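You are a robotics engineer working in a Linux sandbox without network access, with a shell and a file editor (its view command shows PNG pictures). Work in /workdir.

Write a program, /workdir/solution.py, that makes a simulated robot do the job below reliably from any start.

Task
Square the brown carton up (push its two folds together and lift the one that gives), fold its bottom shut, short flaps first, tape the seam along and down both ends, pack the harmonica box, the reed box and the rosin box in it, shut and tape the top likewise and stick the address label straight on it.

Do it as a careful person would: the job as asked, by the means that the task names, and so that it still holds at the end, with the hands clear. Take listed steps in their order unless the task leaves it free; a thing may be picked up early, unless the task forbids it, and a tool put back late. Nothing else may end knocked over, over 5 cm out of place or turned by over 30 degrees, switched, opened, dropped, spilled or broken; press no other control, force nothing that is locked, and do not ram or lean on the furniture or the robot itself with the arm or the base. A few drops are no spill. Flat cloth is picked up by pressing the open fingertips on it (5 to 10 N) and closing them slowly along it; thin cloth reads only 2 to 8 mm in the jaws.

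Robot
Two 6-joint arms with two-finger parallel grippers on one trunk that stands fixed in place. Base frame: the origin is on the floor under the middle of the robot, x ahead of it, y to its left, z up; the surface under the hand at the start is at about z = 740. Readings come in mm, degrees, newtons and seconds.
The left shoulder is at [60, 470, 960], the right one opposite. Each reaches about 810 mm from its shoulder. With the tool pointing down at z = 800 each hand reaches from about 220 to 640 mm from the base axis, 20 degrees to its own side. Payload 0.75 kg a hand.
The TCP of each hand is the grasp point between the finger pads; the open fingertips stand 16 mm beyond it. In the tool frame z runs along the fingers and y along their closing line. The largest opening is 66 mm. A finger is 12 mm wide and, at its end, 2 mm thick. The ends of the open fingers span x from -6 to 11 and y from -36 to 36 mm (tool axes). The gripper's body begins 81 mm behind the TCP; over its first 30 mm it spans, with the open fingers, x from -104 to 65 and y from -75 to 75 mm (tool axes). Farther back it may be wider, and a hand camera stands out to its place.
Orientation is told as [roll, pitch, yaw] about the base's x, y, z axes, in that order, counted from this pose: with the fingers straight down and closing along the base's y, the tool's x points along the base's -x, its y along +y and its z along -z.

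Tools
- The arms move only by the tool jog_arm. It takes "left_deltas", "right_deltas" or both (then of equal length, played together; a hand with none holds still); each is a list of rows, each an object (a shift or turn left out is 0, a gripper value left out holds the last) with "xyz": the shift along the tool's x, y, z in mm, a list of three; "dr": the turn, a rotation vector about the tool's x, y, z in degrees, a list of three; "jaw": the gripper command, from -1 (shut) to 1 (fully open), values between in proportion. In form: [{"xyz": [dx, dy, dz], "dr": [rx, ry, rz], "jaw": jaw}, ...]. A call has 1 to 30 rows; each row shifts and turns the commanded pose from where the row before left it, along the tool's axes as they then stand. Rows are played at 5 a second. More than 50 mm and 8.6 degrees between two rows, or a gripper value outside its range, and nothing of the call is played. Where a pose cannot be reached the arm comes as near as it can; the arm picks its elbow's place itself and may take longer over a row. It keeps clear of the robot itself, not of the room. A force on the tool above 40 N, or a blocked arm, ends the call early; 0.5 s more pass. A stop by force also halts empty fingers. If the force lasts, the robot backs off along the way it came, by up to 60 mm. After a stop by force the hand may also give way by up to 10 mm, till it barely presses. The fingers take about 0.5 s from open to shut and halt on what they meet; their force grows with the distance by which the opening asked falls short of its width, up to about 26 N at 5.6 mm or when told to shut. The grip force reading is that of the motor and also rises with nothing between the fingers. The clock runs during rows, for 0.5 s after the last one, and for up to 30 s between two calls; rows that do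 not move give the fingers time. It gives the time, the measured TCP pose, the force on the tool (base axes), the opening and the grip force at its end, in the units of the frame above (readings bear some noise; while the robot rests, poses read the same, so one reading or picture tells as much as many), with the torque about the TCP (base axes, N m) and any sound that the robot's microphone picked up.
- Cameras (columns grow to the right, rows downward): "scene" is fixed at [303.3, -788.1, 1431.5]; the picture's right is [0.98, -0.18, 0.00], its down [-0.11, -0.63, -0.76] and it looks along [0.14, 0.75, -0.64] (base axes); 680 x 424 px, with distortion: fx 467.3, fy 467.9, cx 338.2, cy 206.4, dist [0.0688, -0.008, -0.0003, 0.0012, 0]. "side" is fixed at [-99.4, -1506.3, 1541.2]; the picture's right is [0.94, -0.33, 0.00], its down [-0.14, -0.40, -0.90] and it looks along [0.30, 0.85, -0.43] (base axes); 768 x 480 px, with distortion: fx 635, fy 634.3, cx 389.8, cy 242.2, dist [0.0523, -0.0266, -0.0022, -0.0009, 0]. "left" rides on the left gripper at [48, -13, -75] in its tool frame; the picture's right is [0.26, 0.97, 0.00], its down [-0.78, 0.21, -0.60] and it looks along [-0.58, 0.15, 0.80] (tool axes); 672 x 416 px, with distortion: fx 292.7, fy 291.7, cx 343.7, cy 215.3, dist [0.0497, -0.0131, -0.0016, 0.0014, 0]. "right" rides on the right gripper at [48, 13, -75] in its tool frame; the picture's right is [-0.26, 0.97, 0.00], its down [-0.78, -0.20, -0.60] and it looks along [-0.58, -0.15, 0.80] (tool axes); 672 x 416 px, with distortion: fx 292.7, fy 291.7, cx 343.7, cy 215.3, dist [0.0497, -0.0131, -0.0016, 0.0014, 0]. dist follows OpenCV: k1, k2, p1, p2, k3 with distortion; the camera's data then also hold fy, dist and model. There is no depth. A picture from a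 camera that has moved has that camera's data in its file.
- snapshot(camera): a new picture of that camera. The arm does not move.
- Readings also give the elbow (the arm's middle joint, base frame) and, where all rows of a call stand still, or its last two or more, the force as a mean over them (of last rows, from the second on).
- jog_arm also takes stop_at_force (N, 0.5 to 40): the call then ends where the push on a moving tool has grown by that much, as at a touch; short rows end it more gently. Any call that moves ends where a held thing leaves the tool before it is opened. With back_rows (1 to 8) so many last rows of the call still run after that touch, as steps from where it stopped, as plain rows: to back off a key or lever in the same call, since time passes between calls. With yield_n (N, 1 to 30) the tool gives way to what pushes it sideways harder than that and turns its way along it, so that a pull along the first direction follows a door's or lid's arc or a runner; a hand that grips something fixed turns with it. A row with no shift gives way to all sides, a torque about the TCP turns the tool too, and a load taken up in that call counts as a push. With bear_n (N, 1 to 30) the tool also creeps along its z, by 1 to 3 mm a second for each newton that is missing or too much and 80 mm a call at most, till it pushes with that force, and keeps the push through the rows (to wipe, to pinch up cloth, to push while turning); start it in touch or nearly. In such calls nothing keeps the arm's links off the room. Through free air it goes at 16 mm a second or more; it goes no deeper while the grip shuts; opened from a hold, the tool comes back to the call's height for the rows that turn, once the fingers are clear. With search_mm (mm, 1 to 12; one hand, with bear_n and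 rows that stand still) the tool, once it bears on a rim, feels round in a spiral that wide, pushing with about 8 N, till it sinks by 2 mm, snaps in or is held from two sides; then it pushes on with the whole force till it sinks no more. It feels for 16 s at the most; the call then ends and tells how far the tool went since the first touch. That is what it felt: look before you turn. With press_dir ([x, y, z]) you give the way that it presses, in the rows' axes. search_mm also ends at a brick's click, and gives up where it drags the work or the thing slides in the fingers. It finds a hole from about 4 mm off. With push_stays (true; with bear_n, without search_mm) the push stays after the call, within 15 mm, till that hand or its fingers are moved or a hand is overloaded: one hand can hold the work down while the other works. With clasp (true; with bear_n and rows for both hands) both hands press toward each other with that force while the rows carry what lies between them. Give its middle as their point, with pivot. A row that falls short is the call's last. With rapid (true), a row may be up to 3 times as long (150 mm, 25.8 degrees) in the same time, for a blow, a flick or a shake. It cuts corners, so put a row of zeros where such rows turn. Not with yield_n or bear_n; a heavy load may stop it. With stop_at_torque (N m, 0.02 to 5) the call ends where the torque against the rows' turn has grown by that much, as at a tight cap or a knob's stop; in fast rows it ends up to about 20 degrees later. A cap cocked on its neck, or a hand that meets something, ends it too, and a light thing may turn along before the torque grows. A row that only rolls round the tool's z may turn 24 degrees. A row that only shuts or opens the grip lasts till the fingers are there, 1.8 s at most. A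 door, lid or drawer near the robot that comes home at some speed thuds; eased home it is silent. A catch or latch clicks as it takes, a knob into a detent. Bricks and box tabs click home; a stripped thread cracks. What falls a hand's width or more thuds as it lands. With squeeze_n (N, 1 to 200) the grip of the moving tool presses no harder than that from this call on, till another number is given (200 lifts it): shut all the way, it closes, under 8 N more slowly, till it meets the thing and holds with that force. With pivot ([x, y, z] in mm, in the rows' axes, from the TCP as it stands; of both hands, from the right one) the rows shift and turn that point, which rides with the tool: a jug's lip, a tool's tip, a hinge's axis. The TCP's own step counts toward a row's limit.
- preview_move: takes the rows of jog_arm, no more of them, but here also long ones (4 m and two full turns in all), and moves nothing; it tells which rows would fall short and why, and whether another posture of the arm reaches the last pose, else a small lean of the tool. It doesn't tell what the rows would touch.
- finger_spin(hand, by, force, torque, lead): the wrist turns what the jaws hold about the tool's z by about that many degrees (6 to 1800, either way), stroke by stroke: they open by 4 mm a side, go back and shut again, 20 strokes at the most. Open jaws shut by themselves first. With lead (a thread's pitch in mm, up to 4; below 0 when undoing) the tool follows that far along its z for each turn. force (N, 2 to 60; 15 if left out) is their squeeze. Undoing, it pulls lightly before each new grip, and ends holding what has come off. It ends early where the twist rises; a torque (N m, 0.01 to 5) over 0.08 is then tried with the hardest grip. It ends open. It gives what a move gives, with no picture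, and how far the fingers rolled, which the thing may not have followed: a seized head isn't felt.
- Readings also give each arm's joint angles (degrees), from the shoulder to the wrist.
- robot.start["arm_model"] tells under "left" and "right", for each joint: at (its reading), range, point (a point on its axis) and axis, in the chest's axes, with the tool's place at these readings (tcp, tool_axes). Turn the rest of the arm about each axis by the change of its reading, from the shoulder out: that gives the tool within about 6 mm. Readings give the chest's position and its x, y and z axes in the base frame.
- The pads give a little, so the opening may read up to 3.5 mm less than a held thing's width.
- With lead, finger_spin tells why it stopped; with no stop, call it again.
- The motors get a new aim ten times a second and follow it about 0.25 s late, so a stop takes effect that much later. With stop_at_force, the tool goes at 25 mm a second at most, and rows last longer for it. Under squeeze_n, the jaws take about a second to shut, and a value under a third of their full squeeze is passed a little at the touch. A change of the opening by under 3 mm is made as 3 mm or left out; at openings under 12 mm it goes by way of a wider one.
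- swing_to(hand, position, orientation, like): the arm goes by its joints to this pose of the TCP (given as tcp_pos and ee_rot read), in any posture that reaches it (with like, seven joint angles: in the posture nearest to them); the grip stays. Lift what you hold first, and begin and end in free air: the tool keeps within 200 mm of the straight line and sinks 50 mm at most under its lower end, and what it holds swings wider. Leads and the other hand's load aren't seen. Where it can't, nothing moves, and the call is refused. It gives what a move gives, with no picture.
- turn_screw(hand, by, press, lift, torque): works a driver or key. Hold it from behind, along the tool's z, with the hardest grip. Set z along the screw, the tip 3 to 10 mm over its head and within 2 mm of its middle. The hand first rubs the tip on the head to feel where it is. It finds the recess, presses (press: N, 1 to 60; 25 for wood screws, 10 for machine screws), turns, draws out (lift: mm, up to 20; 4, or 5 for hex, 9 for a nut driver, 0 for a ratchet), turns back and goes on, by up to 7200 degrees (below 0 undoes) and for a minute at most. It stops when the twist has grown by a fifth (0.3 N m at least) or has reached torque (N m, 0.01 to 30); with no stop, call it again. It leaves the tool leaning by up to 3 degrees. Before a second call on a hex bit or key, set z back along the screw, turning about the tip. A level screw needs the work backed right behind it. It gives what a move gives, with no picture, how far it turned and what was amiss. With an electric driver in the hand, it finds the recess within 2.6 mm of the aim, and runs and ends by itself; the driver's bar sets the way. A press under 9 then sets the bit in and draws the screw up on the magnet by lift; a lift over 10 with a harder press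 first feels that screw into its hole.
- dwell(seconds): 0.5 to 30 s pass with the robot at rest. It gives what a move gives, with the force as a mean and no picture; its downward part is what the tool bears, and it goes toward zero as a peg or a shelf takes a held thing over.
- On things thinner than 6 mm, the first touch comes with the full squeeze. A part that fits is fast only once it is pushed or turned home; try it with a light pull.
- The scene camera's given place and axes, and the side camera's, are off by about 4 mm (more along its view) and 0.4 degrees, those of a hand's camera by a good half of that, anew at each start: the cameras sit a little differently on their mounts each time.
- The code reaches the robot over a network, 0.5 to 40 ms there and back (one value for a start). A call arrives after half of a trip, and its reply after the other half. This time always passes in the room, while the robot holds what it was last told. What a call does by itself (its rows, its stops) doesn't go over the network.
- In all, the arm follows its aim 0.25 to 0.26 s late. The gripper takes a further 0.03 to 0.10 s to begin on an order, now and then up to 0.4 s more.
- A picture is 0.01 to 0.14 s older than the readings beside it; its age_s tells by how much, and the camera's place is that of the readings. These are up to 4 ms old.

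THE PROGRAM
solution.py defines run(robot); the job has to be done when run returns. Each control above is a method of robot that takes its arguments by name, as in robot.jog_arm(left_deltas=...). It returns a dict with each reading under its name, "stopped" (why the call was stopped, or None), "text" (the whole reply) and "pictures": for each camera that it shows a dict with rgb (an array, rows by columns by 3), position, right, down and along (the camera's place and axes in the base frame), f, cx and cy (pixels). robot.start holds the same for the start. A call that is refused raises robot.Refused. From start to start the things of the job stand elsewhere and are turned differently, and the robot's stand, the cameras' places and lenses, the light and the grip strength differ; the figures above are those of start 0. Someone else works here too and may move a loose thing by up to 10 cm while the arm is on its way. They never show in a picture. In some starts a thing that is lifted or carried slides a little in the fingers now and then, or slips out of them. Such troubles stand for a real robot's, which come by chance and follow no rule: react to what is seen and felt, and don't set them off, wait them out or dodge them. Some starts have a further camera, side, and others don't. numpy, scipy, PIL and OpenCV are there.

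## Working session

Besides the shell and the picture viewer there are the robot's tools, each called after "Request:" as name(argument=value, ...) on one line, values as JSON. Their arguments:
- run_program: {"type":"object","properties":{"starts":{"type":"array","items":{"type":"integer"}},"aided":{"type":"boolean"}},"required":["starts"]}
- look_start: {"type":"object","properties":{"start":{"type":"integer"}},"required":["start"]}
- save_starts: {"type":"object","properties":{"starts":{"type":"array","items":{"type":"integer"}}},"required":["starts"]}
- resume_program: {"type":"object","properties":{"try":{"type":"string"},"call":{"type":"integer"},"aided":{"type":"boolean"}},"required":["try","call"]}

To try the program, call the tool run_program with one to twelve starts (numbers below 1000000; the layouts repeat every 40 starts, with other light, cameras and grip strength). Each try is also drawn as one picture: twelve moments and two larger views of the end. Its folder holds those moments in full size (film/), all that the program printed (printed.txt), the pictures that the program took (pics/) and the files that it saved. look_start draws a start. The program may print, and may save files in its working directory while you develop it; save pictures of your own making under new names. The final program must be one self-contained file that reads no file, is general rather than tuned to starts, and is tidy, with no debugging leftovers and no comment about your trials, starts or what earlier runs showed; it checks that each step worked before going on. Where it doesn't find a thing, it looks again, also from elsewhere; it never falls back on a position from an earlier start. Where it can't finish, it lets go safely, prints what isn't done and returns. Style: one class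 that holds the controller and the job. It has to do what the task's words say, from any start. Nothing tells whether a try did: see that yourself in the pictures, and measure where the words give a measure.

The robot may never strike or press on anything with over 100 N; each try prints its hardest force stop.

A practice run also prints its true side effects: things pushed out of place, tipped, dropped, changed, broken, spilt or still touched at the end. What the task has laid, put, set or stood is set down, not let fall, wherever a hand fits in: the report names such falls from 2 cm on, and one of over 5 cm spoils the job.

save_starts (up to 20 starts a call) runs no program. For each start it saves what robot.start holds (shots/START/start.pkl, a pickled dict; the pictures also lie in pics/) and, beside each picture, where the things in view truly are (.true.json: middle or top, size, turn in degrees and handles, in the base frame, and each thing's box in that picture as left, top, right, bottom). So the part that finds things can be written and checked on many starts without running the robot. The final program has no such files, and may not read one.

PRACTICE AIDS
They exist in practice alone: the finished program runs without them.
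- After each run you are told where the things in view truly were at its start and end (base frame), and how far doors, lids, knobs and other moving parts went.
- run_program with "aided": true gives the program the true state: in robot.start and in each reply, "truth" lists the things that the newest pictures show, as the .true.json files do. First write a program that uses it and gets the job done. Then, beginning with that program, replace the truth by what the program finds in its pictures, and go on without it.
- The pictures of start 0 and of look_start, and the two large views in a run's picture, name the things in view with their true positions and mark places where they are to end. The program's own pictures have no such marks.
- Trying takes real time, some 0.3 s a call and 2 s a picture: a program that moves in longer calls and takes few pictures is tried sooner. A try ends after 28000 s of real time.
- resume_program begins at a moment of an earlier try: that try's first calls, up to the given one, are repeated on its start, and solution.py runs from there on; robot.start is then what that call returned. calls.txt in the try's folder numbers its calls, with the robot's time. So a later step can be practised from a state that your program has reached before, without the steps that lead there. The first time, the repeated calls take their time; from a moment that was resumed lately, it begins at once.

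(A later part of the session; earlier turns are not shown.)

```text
truly, at the end (base frame, mm): brown carton middle [410.0, -113.0, 792.0], turned -43.0 degrees; address label middle [323.0, -210.0, 845.0], turned 47.0 degrees; brown carton right top flap middle [410.0, -232.0, 839.0], turned to 90.0 degrees (shut 90.0, open 0.0); brown carton back top flap middle [324.0, -212.0, 843.0], turned to 90.2 degrees (shut 90.0, open 0.0); blue tape gun middle [483.0, -586.0, 769.0], turned 33.0 degrees; brown carton right wall middle [442.0, -261.0, 792.0], turned to 88.8 degrees (shut 90.0, open 0.0); brown carton back wall middle [295.0, -243.0, 792.0], turned to 91.2 degrees (shut 90.0, open 0.0); brown carton front top flap middle [381.0, -145.0, 843.0], turned to 90.2 degrees (shut 90.0, open 0.0); brown carton left top flap middle [295.0, -124.0, 839.0], turned to 90.3 degrees (shut 90.0, open 0.0)
truly, parts that move: brown carton left wall turns from 90 (shut) to 0 (open) degrees: 2 at the start, 2 to 135 on the way, 88.8 at the end; brown carton left top flap turns from 90 (shut) to 0 (open) degrees: 0 at the start, 0 to 150.7 on the way, 90.3 at the end; brown carton front top flap turns from 90 (shut) to 0 (open) degrees: 0 at the start, -1.6 to 90.3 on the way, 90.2 at the end; brown carton left bottom flap turns from 90 (shut) to 0 (open) degrees: 0 at the start, 0 to 146.5 on the way, 89.7 at the end; brown carton back wall turns from 90 (shut) to 0 (open) degrees: 178 at the start, 45 to 178 on the way, 91.2 at the end; brown carton front bottom flap turns from 90 (shut) to 0 (open) degrees: 0 at the start, -0.1 to 90.3 on the way, 90 at the end; brown carton back top flap turns from 90 (shut) to 0 (open) degrees: 0 at the start, -0.3 to 90.3 on the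 way, 90.2 at the end; brown carton back bottom flap turns from 90 (shut) to 0 (open) degrees: 0 at the start, -1.2 to 90.3 on the way, 90 at the end

start 144: the program ran to its end; ended at 1494 s after 715 calls; force stops 0; side effects: none; picture: runs/081_start144/film.png
truly, at the start (base frame, mm): brown carton middle [343.0, -105.0, 742.0], turned -89.0 degrees; harmonica box middle [328.0, 81.0, 755.0], turned -24.0 degrees; brown carton inside top [299.0, -106.0, 828.0], turned -89.0 degrees; reed box middle [283.0, 217.0, 753.0], turned 43.0 degrees; rosin box middle [432.0, 255.0, 754.0], turned -70.0 degrees; address label middle [580.0, 108.0, 815.0], turned -102.0 degrees; brown carton left wall middle [343.0, -70.0, 749.0], turned to 2.0 degrees (shut 90.0, open 0.0); brown carton left bottom flap middle [253.0, -71.0, 749.0], turned to 0.0 degrees (shut 90.0, open 0.0); brown carton front bottom flap middle [249.0, -106.0, 742.0], turned to 0.0 degrees (shut 90.0, open 0.0); brown carton left top flap middle [433.0, -68.0, 749.0], turned to 0.0 degrees (shut 90.0, open 0.0); brown carton back wall middle [346.0, -275.0, 752.0], turned to 178.0 degrees (shut 90.0, open 0.0); brown carton front top flap middle [437.0, -103.0, 742.0], turned to 0.0 degrees (shut 90.0, open 0.0); brown carton back bottom flap middle [252.0, -276.0, 752.0], turned to 0.0 degrees (shut 90.0, open 0.0); brown carton back top flap middle [440.0, -273.0, 752.0], turned to 0.0 degrees (shut 90.0, open 0.0); brown carton right wall middle [347.0, -310.0, 745.0], turned to 2.0 degrees (shut 90.0, open 0.0); brown carton right bottom flap middle [257.0, -311.0, 745.0], turned to -0.0 degrees (shut 90.0, open 0.0)
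truly, at the end (base frame, mm): brown carton middle [441.0, -79.0, 792.0], turned -43.0 degrees; address label middle [406.0, -113.0, 845.0], turned -133.0 degrees; blue tape gun middle [500.0, -547.0, 769.0], turned 7.0 degrees; brown carton right top flap middle [439.0, -197.0, 839.0], turned to 90.0 degrees (shut 90.0, open 0.0); brown carton back top flap middle [353.0, -176.0, 843.0], turned to 90.2 degrees (shut 90.0, open 0.0); brown carton back wall middle [324.0, -207.0, 792.0], turned to 90.9 degrees (shut 90.0, open 0.0); brown carton right wall middle [471.0, -227.0, 792.0], turned to 89.1 degrees (shut 90.0, open 0.0); brown carton front top flap middle [411.0, -110.0, 843.0], turned to 90.3 degrees (shut 90.0, open 0.0)
truly, parts that move: brown carton left wall turns from 90 (shut) to 0 (open) degrees: 2 at the start, 2 to 135 on the way, 89.1 at the end; brown carton left bottom flap turns from 90 (shut) to 0 (open) degrees: 0 at the start, 0 to 148.6 on the way, 89.7 at the end; brown carton front bottom flap turns from 90 (shut) to 0 (open) degrees: 0 at the start, -0.4 to 90.3 on the way, 90 at the end; brown carton left top flap turns from 90 (shut) to 0 (open) degrees: 0 at the start, 0 to 148.5 on the way, 90.1 at the end; brown carton back wall turns from 90 (shut) to 0 (open) degrees: 178 at the start, 45 to 178 on the way, 90.9 at the end; brown carton front top flap turns from 90 (shut) to 0 (open) degrees: 0 at the start, -1.6 to 90.3 on the way, 90.3 at the end; brown carton back bottom flap turns from 90 (shut) to 0 (open) degrees: 0 at the start, -2 to 90.3 on the way, 90 at the end; brown carton back top flap turns from 90 (shut) to 0 (open) degrees: 0 at the start, 0 to 90.3 on the way, 90.2 at the end

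start 155: the program ran to its end; ended at 1892 s after 827 calls; force stops 0; side effects: post reed was dropped, not set down; reed box was let fall 7 cm into its place; picture: runs/081_start155/film.png
truly, at the start (base frame, mm): brown carton middle [390.0, -215.0, 742.0], turned -90.0 degrees; harmonica box middle [269.0, -7.0, 755.0], turned -111.0 degrees; brown carton inside top [345.0, -215.0, 828.0], turned -90.0 degrees; reed box middle [368.0, -44.0, 753.0], turned 9.0 degrees; rosin box middle [311.0, 176.0, 754.0], turned -73.0 degrees; address label middle [520.0, 20.0, 815.0], turned -90.0 degrees; brown carton back wall middle [390.0, -385.0, 752.0], turned to 178.0 degrees (shut 90.0, open 0.0); brown carton back top flap middle [484.0, -385.0, 752.0], turned to 0.0 degrees (shut 90.0, open 0.0); brown carton left wall middle [390.0, -180.0, 749.0], turned to 2.0 degrees (shut 90.0, open 0.0); brown carton right wall middle [390.0, -420.0, 745.0], turned to 2.0 degrees (shut 90.0, open 0.0); brown carton front top flap middle [484.0, -215.0, 742.0], turned to 0.0 degrees (shut 90.0, open 0.0); brown carton back bottom flap middle [296.0, -385.0, 752.0], turned to 0.0 degrees (shut 90.0, open 0.0); label feeder middle [546.0, 20.0, 777.0], turned -90.0 degrees; brown carton left top flap middle [480.0, -180.0, 749.0], turned to 0.0 degrees (shut 90.0, open 0.0); brown carton right top flap middle [480.0, -420.0, 745.0], turned to -0.0 degrees (shut 90.0, open 0.0); brown carton front bottom flap middle [296.0, -215.0, 742.0], turned to 0.0 degrees (shut 90.0, open 0.0)
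truly, at the end (base frame, mm): brown carton middle [418.0, -22.0, 792.0], turned -86.0 degrees; harmonica box middle [425.0, 308.0, 755.0], turned -178.0 degrees; reed box middle [327.0, 307.0, 768.0], turned 180.0 degrees; rosin box middle [514.0, 278.0, 754.0], turned 1.0 degrees; address label middle [520.0, 20.0, 815.0], turned -90.0 degrees; blue tape gun middle [418.0, -636.0, 769.0], turned 11.0 degrees; brown carton right top flap middle [339.0, -150.0, 882.0], turned to -0.1 degrees (shut 90.0, open 0.0); brown carton left top flap middle [323.0, 93.0, 882.0], turned to -0.0 degrees (shut 90.0, open 0.0); brown carton right wall middle [339.0, -150.0, 792.0], turned to 89.3 degrees (shut 90.0, open 0.0)
truly, parts that move: brown carton back wall turns from 90 (shut) to 0 (open) degrees: 178 at the start, 45 to 178 on the way, 90.7 at the end; brown carton back top flap turns from 90 (shut) to 0 (open) degrees: 0 at the start, -0.3 to 3.6 on the way, 1.4 at the end; brown carton left wall turns from 90 (shut) to 0 (open) degrees: 2 at the start, 2 to 135 on the way, 89.3 at the end; brown carton right wall turns from 90 (shut) to 0 (open) degrees: 2 at the start, 2 to 94.2 on the way, 89.3 at the end; brown carton front top flap turns from 90 (shut) to 0 (open) degrees: 0 at the start, -1.2 to 2.8 on the way, -1 at the end; brown carton back bottom flap turns from 90 (shut) to 0 (open) degrees: 0 at the start, -1.4 to 90.3 on the way, 90.2 at the end; brown carton left top flap turns from 90 (shut) to 0 (open) degrees: 0 at the start, 0 to 0 on the way, -0 at the end; brown carton right top flap turns from 90 (shut) to 0 (open) degrees: -0 at the start, -0.1 to -0 on the way, -0.1 at the end
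Couldn't put the reed box aside: the reed box has moved.
Couldn't pack the reed box: the reed box has moved.
Couldn't pack the reed box: a move was stopped: stopped in row 5 (left hand): the held thing left the tool; the commanded pose is now the measured one.
Couldn't recover: the reed box isn't found.
Couldn't recover: the reed box isn't found.
Couldn't recover: the reed box isn't found.
Couldn't recover: the reed box isn't found.
Couldn't recover: the reed box isn't found.
Couldn't recover: the reed box isn't found.
Couldn't recover: the reed box isn't found.
Couldn't recover: the reed box isn't found.
Couldn't recover: the reed box isn't found.
Couldn't recover: the reed box isn't found.
Couldn't recover: the reed box isn't found.
Couldn't recover: the reed box isn't found.
Couldn't recover: the reed box isn't found.
Giving up, as it didn't manage to recover. Not done: pack the reed box, pack the harmonica box, pack the rosin box, fold the short top flaps, tape the top, lay the label on, press the label down.

start 156: the program ran to its end; ended at 1588 s after 773 calls; force stops 0; side effects: none; picture: runs/081_start156/film.png
truly, at the start (base frame, mm): brown carton middle [462.0, -110.0, 742.0], turned -108.0 degrees; harmonica box middle [302.0, 166.0, 755.0], turned 29.0 degrees; brown carton inside top [419.0, -97.0, 828.0], turned -108.0 degrees; reed box middle [261.0, 1.0, 753.0], turned 15.0 degrees; rosin box middle [426.0, 201.0, 754.0], turned 4.0 degrees; address label middle [538.0, 112.0, 815.0], turned -96.0 degrees; brown carton back bottom flap middle [321.0, -244.0, 752.0], turned to 0.0 degrees (shut 90.0, open 0.0); label feeder middle [564.0, 109.0, 777.0], turned -96.0 degrees; brown carton front bottom flap middle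 [372.0, -82.0, 742.0], turned to 0.0 degrees (shut 90.0, open 0.0); brown carton left bottom flap middle [386.0, -49.0, 749.0], turned to 0.0 degrees (shut 90.0, open 0.0); brown carton right bottom flap middle [314.0, -278.0, 745.0], turned to -0.0 degrees (shut 90.0, open 0.0); brown carton back wall middle [410.0, -272.0, 752.0], turned to 178.0 degrees (shut 90.0, open 0.0); brown carton left wall middle [472.0, -77.0, 749.0], turned to 2.0 degrees (shut 90.0, open 0.0); brown carton right wall middle [399.0, -306.0, 745.0], turned to 2.0 degrees (shut 90.0, open 0.0); brown carton back top flap middle [499.0, -300.0, 752.0], turned to 0.0 degrees (shut 90.0, open 0.0); brown carton front top flap middle [551.0, -138.0, 742.0], turned to 0.0 degrees (shut 90.0, open 0.0)
truly, at the end (base frame, mm): brown carton middle [446.0, -80.0, 792.0], turned -42.0 degrees; address label middle [410.0, -113.0, 845.0], turned -132.0 degrees; blue tape gun middle [435.0, -562.0, 769.0], turned -10.0 degrees; brown carton right top flap middle [445.0, -196.0, 839.0], turned to 90.0 degrees (shut 90.0, open 0.0); brown carton back top flap middle [357.0, -175.0, 843.0], turned to 90.2 degrees (shut 90.0, open 0.0); brown carton back wall middle [328.0, -207.0, 792.0], turned to 89.8 degrees (shut 90.0, open 0.0); brown carton right wall middle [476.0, -226.0, 792.0], turned to 90.2 degrees (shut 90.0, open 0.0); brown carton front top flap middle [416.0, -111.0, 843.0], turned to 90.3 degrees (shut 90.0, open 0.0)
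truly, parts that move: brown carton back bottom flap turns from 90 (shut) to 0 (open) degrees: 0 at the start, -1.3 to 90.3 on the way, 90 at the end; brown carton front bottom flap turns from 90 (shut) to 0 (open) degrees: 0 at the start, -0.2 to 90.3 on the way, 90 at the end; brown carton left bottom flap turns from 90 (shut) to 0 (open) degrees: 0 at the start, 0 to 148.4 on the way, 89.7 at the end; brown carton right bottom flap turns from 90 (shut) to 0 (open) degrees: -0 at the start, -0 to 149 on the way, 89.7 at the end; brown carton back wall turns from 90 (shut) to 0 (open) degrees: 178 at the start, 45 to 178 on the way, 89.8 at the end; brown carton left wall turns from 90 (shut) to 0 (open) degrees: 2 at the start, 2 to 135 on the way, 90.2 at the end; brown carton right wall turns from 90 (shut) to 0 (open) degrees: 2 at the start, 2 to 135 on the way, 90.2 at the end; brown carton back top flap turns from 90 (shut) to 0 (open) degrees: 0 at the start, 0 to 90.3 on the way, 90.2 at the end
Couldn't put the reed box aside: a move was stopped: stopped in row 8 (left hand): the held thing left the tool; the commanded pose is now the measured one.

start 120: the program ran to its end; ended at 1768 s after 878 calls; force stops 0; side effects: none; picture: runs/081_start120/film.png
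truly, at the start (base frame, mm): brown carton middle [359.0, -225.0, 742.0], turned -4.0 degrees; harmonica box middle [417.0, 184.0, 755.0], turned -66.0 degrees; brown carton inside top [356.0, -270.0, 828.0], turned -4.0 degrees; reed box middle [359.0, 9.0, 753.0], turned 139.0 degrees; rosin box middle [317.0, 203.0, 754.0], turned 127.0 degrees; address label middle [549.0, 38.0, 815.0], turned -92.0 degrees; brown carton left wall middle [324.0, -223.0, 749.0], turned to 2.0 degrees (shut 90.0, open 0.0); brown carton left top flap middle [330.0, -133.0, 749.0], turned to 0.0 degrees (shut 90.0, open 0.0); brown carton left bottom flap middle [319.0, -313.0, 749.0], turned to 0.0 degrees (shut 90.0, open 0.0); brown carton front top flap middle [365.0, -131.0, 742.0], turned to 0.0 degrees (shut 90.0, open 0.0); brown carton front bottom flap middle [353.0, -319.0, 742.0], turned to 0.0 degrees (shut 90.0, open 0.0); brown carton back wall middle [529.0, -235.0, 752.0], turned to 178.0 degrees (shut 90.0, open 0.0); brown carton back top flap middle [534.0, -142.0, 752.0], turned to 0.0 degrees (shut 90.0, open 0.0); brown carton back bottom flap middle [523.0, -329.0, 752.0], turned to 0.0 degrees (shut 90.0, open 0.0); brown carton right bottom flap middle [558.0, -327.0, 745.0], turned to -0.0 degrees (shut 90.0, open 0.0); label feeder middle [575.0, 37.0, 777.0], turned -92.0 degrees
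truly, at the end (base frame, mm): brown carton middle [449.0, -79.0, 792.0], turned -45.0 degrees; address label middle [413.0, -108.0, 845.0], turned -135.0 degrees; blue tape gun middle [416.0, -585.0, 769.0], turned 21.0 degrees; brown carton right top flap middle [442.0, -195.0, 839.0], turned to 90.8 degrees (shut 90.0, open 0.0); brown carton back top flap middle [356.0, -170.0, 843.0], turned to 90.2 degrees (shut 90.0, open 0.0); brown carton right wall middle [472.0, -226.0, 792.0], turned to 90.2 degrees (shut 90.0, open 0.0); brown carton back wall middle [325.0, -200.0, 792.0], turned to 89.8 degrees (shut 90.0, open 0.0); brown carton front top flap middle [418.0, -109.0, 843.0], turned to 90.3 degrees (shut 90.0, open 0.0)
truly, parts that move: brown carton left wall turns from 90 (shut) to 0 (open) degrees: 2 at the start, 2 to 135 on the way, 90.2 at the end; brown carton left top flap turns from 90 (shut) to 0 (open) degrees: 0 at the start, 0 to 149.4 on the way, 90.9 at the end; brown carton left bottom flap turns from 90 (shut) to 0 (open) degrees: 0 at the start, 0 to 143.3 on the way, 89.7 at the end; brown carton front top flap turns from 90 (shut) to 0 (open) degrees: 0 at the start, -1.5 to 90.3 on the way, 90.3 at the end; brown carton front bottom flap turns from 90 (shut) to 0 (open) degrees: 0 at the start, 0 to 90.3 on the way, 90 at the end; brown carton back wall turns from 90 (shut) to 0 (open) degrees: 178 at the start, 45 to 178 on the way, 89.8 at the end; brown carton back top flap turns from 90 (shut) to 0 (open) degrees: 0 at the start, -0.9 to 90.3 on the way, 90.2 at the end; brown carton back bottom flap turns from 90 (shut) to 0 (open) degrees: 0 at the start, -2.2 to 90.4 on the way, 90 at the end
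Couldn't slide the flat carton clear: there is no room or reach for the next move.

start 122: the program ran to its end; ended at 1532 s after 745 calls; force stops 0; side effects: none; picture: runs/081_start122/film.png
truly, at the start (base frame, mm): brown carton middle [329.0, -125.0, 742.0], turned -63.0 degrees; harmonica box middle [266.0, 123.0, 755.0], turned 100.0 degrees; brown carton inside top [289.0, -145.0, 828.0], turned -63.0 degrees; reed box middle [372.0, 89.0, 753.0], turned -172.0 degrees; rosin box middle [415.0, 247.0, 754.0], turned 38.0 degrees; address label middle [583.0, 7.0, 815.0], turned -87.0 degrees; brown carton left bottom flap middle [233.0, -134.0, 749.0], turned to 0.0 degrees (shut 90.0, open 0.0); brown carton left wall middle [313.0, -93.0, 749.0], turned to 2.0 degrees (shut 90.0, open 0.0); brown carton left top flap middle [394.0, -53.0, 749.0], turned to 0.0 degrees (shut 90.0, open 0.0); brown carton front bottom flap middle [245.0, -167.0, 742.0], turned to 0.0 degrees (shut 90.0, open 0.0); brown carton front top flap middle [413.0, -82.0, 742.0], turned to 0.0 degrees (shut 90.0, open 0.0); brown carton back bottom flap middle [322.0, -319.0, 752.0], turned to 0.0 degrees (shut 90.0, open 0.0); brown carton back wall middle [406.0, -276.0, 752.0], turned to 178.0 degrees (shut 90.0, open 0.0); label feeder middle [609.0, 8.0, 777.0], turned -87.0 degrees; brown carton right bottom flap middle [341.0, -348.0, 745.0], turned to -0.0 degrees (shut 90.0, open 0.0); brown carton back top flap middle [489.0, -234.0, 752.0], turned to 0.0 degrees (shut 90.0, open 0.0)
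truly, at the end (base frame, mm): brown carton middle [422.0, -94.0, 792.0], turned -42.0 degrees; address label middle [391.0, -129.0, 845.0], turned -131.0 degrees; brown carton right top flap middle [423.0, -213.0, 839.0], turned to 90.7 degrees (shut 90.0, open 0.0); brown carton back top flap middle [337.0, -193.0, 843.0], turned to 90.2 degrees (shut 90.0, open 0.0); blue tape gun middle [519.0, -532.0, 769.0], turned 21.0 degrees; brown carton back wall middle [308.0, -225.0, 792.0], turned to 91.5 degrees (shut 90.0, open 0.0); brown carton right wall middle [455.0, -242.0, 792.0], turned to 88.5 degrees (shut 90.0, open 0.0); brown carton front top flap middle [393.0, -126.0, 843.0], turned to 90.3 degrees (shut 90.0, open 0.0)
truly, parts that move: brown carton left bottom flap turns from 90 (shut) to 0 (open) degrees: 0 at the start, 0 to 147.5 on the way, 89.7 at the end; brown carton left wall turns from 90 (shut) to 0 (open) degrees: 2 at the start, 2 to 135 on the way, 88.5 at the end; brown carton left top flap turns from 90 (shut) to 0 (open) degrees: 0 at the start, 0 to 148.4 on the way, 90 at the end; brown carton front bottom flap turns from 90 (shut) to 0 (open) degrees: 0 at the start, -0.3 to 90.3 on the way, 90 at the end; brown carton front top flap turns from 90 (shut) to 0 (open) degrees: 0 at the start, -1.1 to 90.3 on the way, 90.3 at the end; brown carton back bottom flap turns from 90 (shut) to 0 (open) degrees: 0 at the start, -1.6 to 90.3 on the way, 90 at the end; brown carton back wall turns from 90 (shut) to 0 (open) degrees: 178 at the start, 45 to 178 on the way, 91.5 at the end; brown carton right bottom flap turns from 90 (shut) to 0 (open) degrees: -0 at the start, -0 to 147.2 on the way, 89.7 at the end

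start 159: the program ran to its end; ended at 1179 s after 628 calls; force stops 0; side effects: none; picture: runs/081_start159/film.png
truly, at the start (base frame, mm): brown carton middle [455.0, -216.0, 742.0], turned -172.0 degrees; harmonica box middle [336.0, 187.0, 755.0], turned -108.0 degrees; brown carton inside top [449.0, -172.0, 828.0], turned -172.0 degrees; reed box middle [233.0, 4.0, 753.0], turned 94.0 degrees; rosin box middle [426.0, 149.0, 754.0], turned -77.0 degrees; address label middle [470.0, 20.0, 815.0], turned -90.0 degrees; brown carton back wall middle [287.0, -240.0, 752.0], turned to 178.0 degrees (shut 90.0, open 0.0); brown carton front top flap middle [468.0, -309.0, 742.0], turned to 0.0 degrees (shut 90.0, open 0.0); brown carton left wall middle [490.0, -211.0, 749.0], turned to 2.0 degrees (shut 90.0, open 0.0); brown carton back top flap middle [300.0, -333.0, 752.0], turned to 0.0 degrees (shut 90.0, open 0.0); brown carton left top flap middle [503.0, -300.0, 749.0], turned to 0.0 degrees (shut 90.0, open 0.0); brown carton front bottom flap middle [442.0, -123.0, 742.0], turned to 0.0 degrees (shut 90.0, open 0.0); brown carton right top flap middle [265.0, -334.0, 745.0], turned to -0.0 degrees (shut 90.0, open 0.0); brown carton back bottom flap middle [274.0, -147.0, 752.0], turned to 0.0 degrees (shut 90.0, open 0.0); brown carton left bottom flap middle [478.0, -122.0, 749.0], turned to 0.0 degrees (shut 90.0, open 0.0); label feeder middle [496.0, 20.0, 777.0], turned -90.0 degrees
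truly, at the end (base frame, mm): brown carton middle [485.0, -182.0, 746.0], turned -110.0 degrees; harmonica box middle [390.0, 297.0, 755.0], turned -180.0 degrees; brown carton inside top [443.0, -170.0, 833.0], turned -110.0 degrees; reed box middle [267.0, 302.0, 753.0], turned -179.0 degrees; rosin box middle [498.0, 278.0, 754.0], turned 1.0 degrees; address label middle [470.0, 20.0, 815.0], turned -90.0 degrees; blue tape gun middle [364.0, -636.0, 769.0], turned 10.0 degrees; brown carton right wall middle [414.0, -375.0, 742.0], turned to 2.0 degrees (shut 90.0, open 0.0); brown carton right bottom flap middle [330.0, -343.0, 742.0], turned to 0.0 degrees (shut 90.0, open 0.0); brown carton back wall middle [426.0, -342.0, 750.0], turned to 178.0 degrees (shut 90.0, open 0.0); brown carton back bottom flap middle [338.0, -309.0, 750.0], turned to 0.0 degrees (shut 90.0, open 0.0); brown carton right top flap middle [498.0, -406.0, 742.0], turned to -0.0 degrees (shut 90.0, open 0.0); brown carton back top flap middle [514.0, -375.0, 750.0], turned to 0.4 degrees (shut 90.0, open 0.0)
truly, parts that move: brown carton back wall turns from 90 (shut) to 0 (open) degrees: 178 at the start, 178 to 178 on the way, 178 at the end; brown carton front top flap turns from 90 (shut) to 0 (open) degrees: 0 at the start, 0 to 0.1 on the way, 0 at the end; brown carton left wall turns from 90 (shut) to 0 (open) degrees: 2 at the start, 2 to 2 on the way, 2 at the end; brown carton back top flap turns from 90 (shut) to 0 (open) degrees: 0 at the start, 0 to 0.4 on the way, 0.4 at the end; brown carton left top flap turns from 90 (shut) to 0 (open) degrees: 0 at the start, 0 to 0.4 on the way, 0.3 at the end; brown carton front bottom flap turns from 90 (shut) to 0 (open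) degrees: 0 at the start, 0 to 0 on the way, 0 at the end; brown carton right top flap turns from 90 (shut) to 0 (open) degrees: -0 at the start, -0 to -0 on the way, -0 at the end; brown carton back bottom flap turns from 90 (shut) to 0 (open) degrees: 0 at the start, 0 to 0 on the way, 0 at the end
Couldn't slide the flat carton clear: the carton isn't found.
Couldn't recover: the carton isn't found.
Couldn't recover: the carton isn't found.
Couldn't recover: the carton isn't found.
Couldn't recover: the carton isn't found.
Couldn't recover: the carton isn't found.
Couldn't recover: the carton isn't found.
Couldn't recover: the carton isn't found.
Couldn't recover: the carton isn't found.
Couldn't recover: the carton isn't found.
Couldn't recover: the carton isn't found.
Couldn't recover: the carton isn't found.
Couldn't recover: the carton isn't found.
Couldn't recover: the carton isn't found.
Couldn't recover: the carton isn't found.
Couldn't recover: the carton isn't found.
Giving up, as it didn't manage to recover. Not done: square the carton, fold the short bottom flaps, tape the bottom, turn the carton over, pack the reed box, pack the harmonica box, pack the rosin box, fold the short top flaps, tape the top, lay the label on, press the label down.

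start 128: the program ran to its end; ended at 1466 s after 715 calls; force stops 0; side effects: none; picture: runs/081_start128/film.png
truly, at the start (base frame, mm): harmonica box middle [382.0, 89.0, 755.0], turned -93.0 degrees; brown carton inside top [486.0, -170.0, 828.0], turned -104.0 degrees; reed box middle [339.0, -137.0, 753.0], turned 75.0 degrees; rosin box middle [575.0, 171.0, 754.0], turned 115.0 degrees; address label middle [572.0, 48.0, 815.0], turned -106.0 degrees; brown carton back bottom flap middle [398.0, -323.0, 752.0], turned to 0.0 degrees (shut 90.0, open 0.0); brown carton front bottom flap middle [438.0, -158.0, 742.0], turned to 0.0 degrees (shut 90.0, open 0.0); brown carton right bottom flap middle [393.0, -359.0, 745.0], turned to -0.0 degrees (shut 90.0, open 0.0); brown carton left bottom flap middle [450.0, -125.0, 749.0], turned to 0.0 degrees (shut 90.0, open 0.0); brown carton back wall middle [489.0, -346.0, 752.0], turned to 178.0 degrees (shut 90.0, open 0.0); brown carton right wall middle [480.0, -380.0, 745.0], turned to 2.0 degrees (shut 90.0, open 0.0); brown carton left wall middle [537.0, -147.0, 749.0], turned to 2.0 degrees (shut 90.0, open 0.0); label feeder middle [597.0, 41.0, 777.0], turned -106.0 degrees; brown carton back top flap middle [580.0, -368.0, 752.0], turned to 0.0 degrees (shut 90.0, open 0.0); brown carton front top flap middle [620.0, -203.0, 742.0], turned to 0.0 degrees (shut 90.0, open 0.0); brown carton right top flap middle [568.0, -401.0, 745.0], turned to -0.0 degrees (shut 90.0, open 0.0)
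truly, at the end (base frame, mm): brown carton middle [480.0, -63.0, 792.0], turned -43.0 degrees; address label middle [392.0, -152.0, 845.0], turned -132.0 degrees; brown carton back top flap middle [393.0, -160.0, 843.0], turned to 90.3 degrees (shut 90.0, open 0.0); brown carton right top flap middle [479.0, -182.0, 839.0], turned to 90.0 degrees (shut 90.0, open 0.0); brown carton back wall middle [363.0, -192.0, 792.0], turned to 90.9 degrees (shut 90.0, open 0.0); brown carton right wall middle [511.0, -211.0, 792.0], turned to 89.1 degrees (shut 90.0, open 0.0)
truly, parts that move: brown carton back bottom flap turns from 90 (shut) to 0 (open) degrees: 0 at the start, -1.5 to 90.3 on the way, 90 at the end; brown carton front bottom flap turns from 90 (shut) to 0 (open) degrees: 0 at the start, 0 to 90.3 on the way, 90 at the end; brown carton right bottom flap turns from 90 (shut) to 0 (open) degrees: -0 at the start, -0 to 148.4 on the way, 89.7 at the end; brown carton left bottom flap turns from 90 (shut) to 0 (open) degrees: 0 at the start, 0 to 148.8 on the way, 89.7 at the end; brown carton back wall turns from 90 (shut) to 0 (open) degrees: 178 at the start, 45 to 178 on the way, 90.9 at the end; brown carton right wall turns from 90 (shut) to 0 (open) degrees: 2 at the start, 2 to 135 on the way, 89.1 at the end; brown carton left wall turns from 90 (shut) to 0 (open) degrees: 2 at the start, 2 to 135 on the way, 89.1 at the end; brown carton back top flap turns from 90 (shut) to 0 (open) degrees: 0 at the start, -0.4 to 90.3 on the way, 90.3 at the end

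start 136: the program ran to its end; ended at 1471 s after 721 calls; force stops 0; side effects: none; picture: runs/081_start136/film.png
truly, at the start (base frame, mm): brown carton middle [443.0, -233.0, 742.0], turned -91.0 degrees; harmonica box middle [403.0, 53.0, 755.0], turned -132.0 degrees; brown carton inside top [398.0, -232.0, 828.0], turned -91.0 degrees; reed box middle [507.0, -40.0, 753.0], turned -87.0 degrees; rosin box middle [458.0, 254.0, 754.0], turned -41.0 degrees; address label middle [623.0, 144.0, 815.0], turned -108.0 degrees; brown carton left bottom flap middle [354.0, -196.0, 749.0], turned to 0.0 degrees (shut 90.0, open 0.0); brown carton front bottom flap middle [349.0, -231.0, 742.0], turned to 0.0 degrees (shut 90.0, open 0.0); brown carton left wall middle [444.0, -198.0, 749.0], turned to 2.0 degrees (shut 90.0, open 0.0); brown carton left top flap middle [534.0, -200.0, 749.0], turned to 0.0 degrees (shut 90.0, open 0.0); brown carton front top flap middle [537.0, -235.0, 742.0], turned to 0.0 degrees (shut 90.0, open 0.0); brown carton back bottom flap middle [346.0, -401.0, 752.0], turned to 0.0 degrees (shut 90.0, open 0.0); brown carton back wall middle [439.0, -403.0, 752.0], turned to 178.0 degrees (shut 90.0, open 0.0); brown carton right bottom flap middle [349.0, -436.0, 745.0], turned to -0.0 degrees (shut 90.0, open 0.0); brown carton right wall middle [439.0, -438.0, 745.0], turned to 2.0 degrees (shut 90.0, open 0.0); brown carton back top flap middle [533.0, -405.0, 752.0], turned to 0.0 degrees (shut 90.0, open 0.0)
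truly, at the end (base frame, mm): brown carton middle [480.0, -66.0, 792.0], turned -43.0 degrees; address label middle [387.0, -155.0, 845.0], turned -135.0 degrees; brown carton back top flap middle [390.0, -160.0, 843.0], turned to 90.2 degrees (shut 90.0, open 0.0); brown carton right top flap middle [478.0, -182.0, 838.0], turned to 91.7 degrees (shut 90.0, open 0.0); brown carton back wall middle [360.0, -191.0, 792.0], turned to 89.6 degrees (shut 90.0, open 0.0); blue tape gun middle [557.0, -614.0, 769.0], turned 6.0 degrees; brown carton right wall middle [509.0, -212.0, 792.0], turned to 90.4 degrees (shut 90.0, open 0.0)
truly, parts that move: brown carton left bottom flap turns from 90 (shut) to 0 (open) degrees: 0 at the start, 0 to 149.3 on the way, 89.7 at the end; brown carton front bottom flap turns from 90 (shut) to 0 (open) degrees: 0 at the start, 0 to 90.3 on the way, 90 at the end; brown carton left wall turns from 90 (shut) to 0 (open) degrees: 2 at the start, 2 to 135 on the way, 90.4 at the end; brown carton left top flap turns from 90 (shut) to 0 (open) degrees: 0 at the start, 0 to 135.7 on the way, 90 at the end; brown carton front top flap turns from 90 (shut) to 0 (open) degrees: 0 at the start, -1.3 to 90.3 on the way, 90.2 at the end; brown carton back bottom flap turns from 90 (shut) to 0 (open) degrees: 0 at the start, -1.8 to 90.3 on the way, 90 at the end; brown carton back wall turns from 90 (shut) to 0 (open) degrees: 178 at the start, 45 to 178 on the way, 89.6 at the end; brown carton right bottom flap turns from 90 (shut) to 0 (open) degrees: -0 at the start, -0 to 147.5 on the way, 89.7 at the end

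start 150: the program ran to its end; ended at 1745 s after 833 calls; force stops 0; side effects: none; picture: runs/081_start150/film.png
truly, at the start (base frame, mm): brown carton middle [439.0, -229.0, 742.0], turned -89.0 degrees; harmonica box middle [275.0, 165.0, 755.0], turned 72.0 degrees; brown carton inside top [394.0, -230.0, 828.0], turned -89.0 degrees; reed box middle [409.0, -23.0, 753.0], turned -126.0 degrees; rosin box middle [236.0, 23.0, 754.0], turned -133.0 degrees; address label middle [520.0, 27.0, 815.0], turned -80.0 degrees; brown carton left bottom flap middle [348.0, -195.0, 749.0], turned to 0.0 degrees (shut 90.0, open 0.0); brown carton front bottom flap middle [345.0, -230.0, 742.0], turned to 0.0 degrees (shut 90.0, open 0.0); brown carton left wall middle [438.0, -194.0, 749.0], turned to 2.0 degrees (shut 90.0, open 0.0); brown carton back bottom flap middle [347.0, -400.0, 752.0], turned to 0.0 degrees (shut 90.0, open 0.0); brown carton back wall middle [441.0, -399.0, 752.0], turned to 178.0 degrees (shut 90.0, open 0.0); brown carton left top flap middle [528.0, -193.0, 749.0], turned to 0.0 degrees (shut 90.0, open 0.0); label feeder middle [545.0, 31.0, 777.0], turned -80.0 degrees; brown carton front top flap middle [532.0, -228.0, 742.0], turned to 0.0 degrees (shut 90.0, open 0.0); brown carton right bottom flap middle [351.0, -435.0, 745.0], turned to -0.0 degrees (shut 90.0, open 0.0); brown carton back top flap middle [535.0, -398.0, 752.0], turned to 0.0 degrees (shut 90.0, open 0.0)
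truly, at the end (base frame, mm): brown carton middle [451.0, -123.0, 792.0], turned -47.0 degrees; address label middle [414.0, -154.0, 845.0], turned -136.0 degrees; brown carton right top flap middle [442.0, -241.0, 839.0], turned to 90.0 degrees (shut 90.0, open 0.0); brown carton back top flap middle [357.0, -214.0, 843.0], turned to 90.2 degrees (shut 90.0, open 0.0); blue tape gun middle [395.0, -616.0, 769.0], turned -12.0 degrees; brown carton back wall middle [326.0, -244.0, 792.0], turned to 90.9 degrees (shut 90.0, open 0.0); brown carton right wall middle [472.0, -272.0, 792.0], turned to 89.1 degrees (shut 90.0, open 0.0); brown carton front top flap middle [419.0, -153.0, 843.0], turned to 90.3 degrees (shut 90.0, open 0.0); brown carton left top flap middle [335.0, -126.0, 839.0], turned to 90.0 degrees (shut 90.0, open 0.0)
truly, parts that move: brown carton left bottom flap turns from 90 (shut) to 0 (open) degrees: 0 at the start, 0 to 146.2 on the way, 89.7 at the end; brown carton front bottom flap turns from 90 (shut) to 0 (open) degrees: 0 at the start, 0 to 90.3 on the way, 90 at the end; brown carton left wall turns from 90 (shut) to 0 (open) degrees: 2 at the start, 2 to 135 on the way, 89.1 at the end; brown carton back bottom flap turns from 90 (shut) to 0 (open) degrees: 0 at the start, -1.8 to 90.3 on the way, 90 at the end; brown carton back wall turns from 90 (shut) to 0 (open) degrees: 178 at the start, 45 to 178 on the way, 90.9 at the end; brown carton left top flap turns from 90 (shut) to 0 (open) degrees: 0 at the start, 0 to 148.3 on the way, 90 at the end; brown carton front top flap turns from 90 (shut) to 0 (open) degrees: 0 at the start, -1.1 to 90.3 on the way, 90.3 at the end; brown carton right bottom flap turns from 90 (shut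) to 0 (open) degrees: -0 at the start, -0 to 147.1 on the way, 89.7 at the end
```

```bash
cd /workdir
ls runs/081_start155/pics | wc -l; awk '/snapshot/{printf "%s ",$1}' runs/081_start155/calls.txt | cut -c1-900; echo; sed -n '395,470p' runs/081_start155/calls.txt | awk '{printf "%s:%s:%s ",$1,$2,substr($4,1,2)}'
```

```text
684
6 8 11 13 16 18 20 23 26 28 31 33 35 38 40 41 45 46 47 49 50 51 55 57 58 59 61 62 63 67 68 77 78 79 84 85 86 88 89 90 114 115 116 118 119 120 137 138 139 141 142 143 162 163 172 174 175 176 180 181 189 191 192 193 200 201 203 204 230 232 233 234 238 239 240 249 251 252 253 258 259 274 276 277 278 283 284 296 298 299 300 305 306 317 319 320 321 324 325 337 339 340 341 345 346 350 351 355 356 360 361 362 364 365 366 373 374 375 376 377 378 410 412 413 414 416 418 422 423 432 434 435 436 442 443 451 454 455 456 460 461 462 466 468 469 470 473 475 476 477 481 482 483 485 486 487 502 504 505 506 509 511 512 513 516 517 518 521 522 523 527 529 530 531 534 536 537 538 541 542 543 546 547 548 552 554 555 556 559 561 562 563 566 567 568 571 572 573 577 579 580 581 584 586 587 588 591 592 593 596 597 598 602 604 605 606 609 611 612 613 616 617 618 621 622 623 627 629 630 631 634 636 637 638 641 64

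395:839.7:jo 396:842.2:jo 397:849.3:jo 398:855.8:jo 399:860.1:jo 400:861.0:jo 401:861.9:jo 402:863.9:jo 403:865.0:jo 404:865.9:jo 405:868.0:jo 406:870.2:jo 407:871.5:jo 408:873.0:jo 409:876.8:jo 410:876.8:sn 411:883.5:jo 412:883.5:sn 413:883.5:sn 414:883.6:sn 415:886.4:jo 416:886.4:sn 417:891.8:jo 418:891.9:sn 419:894.0:jo 420:897.3:jo 421:902.3:jo 422:902.3:sn 423:902.4:sn 424:904.6:jo 425:909.7:jo 426:910.9:jo 427:911.8:jo 428:912.7:jo 429:915.2:jo 430:916.7:jo 431:919.5:jo 432:919.6:sn 433:922.2:jo 434:922.2:sn 435:922.3:sn 436:922.4:sn 437:924.0:jo 438:930.8:jo 439:932.1:jo 440:938.7:jo 441:940.5:jo 442:940.5:sn 443:940.6:sn 444:943.1:jo 445:949.6:jo 446:956.1:jo 447:961.9:jo 448:964.4:jo 449:971.1:jo 450:973.7:jo 451:973.7:sn 452:980.4:jo 453:982.7:jo 454:982.7:sn 455:982.8:sn 456:982.9:sn 457:987.2:jo 458:988.3:jo 459:993.5:jo 460:993.5:sn 461:993.6:sn 462:993.7:sn 463:996.3:jo 464:998.6:jo 465:1003.6:jo 466:1003.6:sn 467:1006.9:jo 468:1006.9:sn 469:1007.0:sn 470:1007.1:sn 
```

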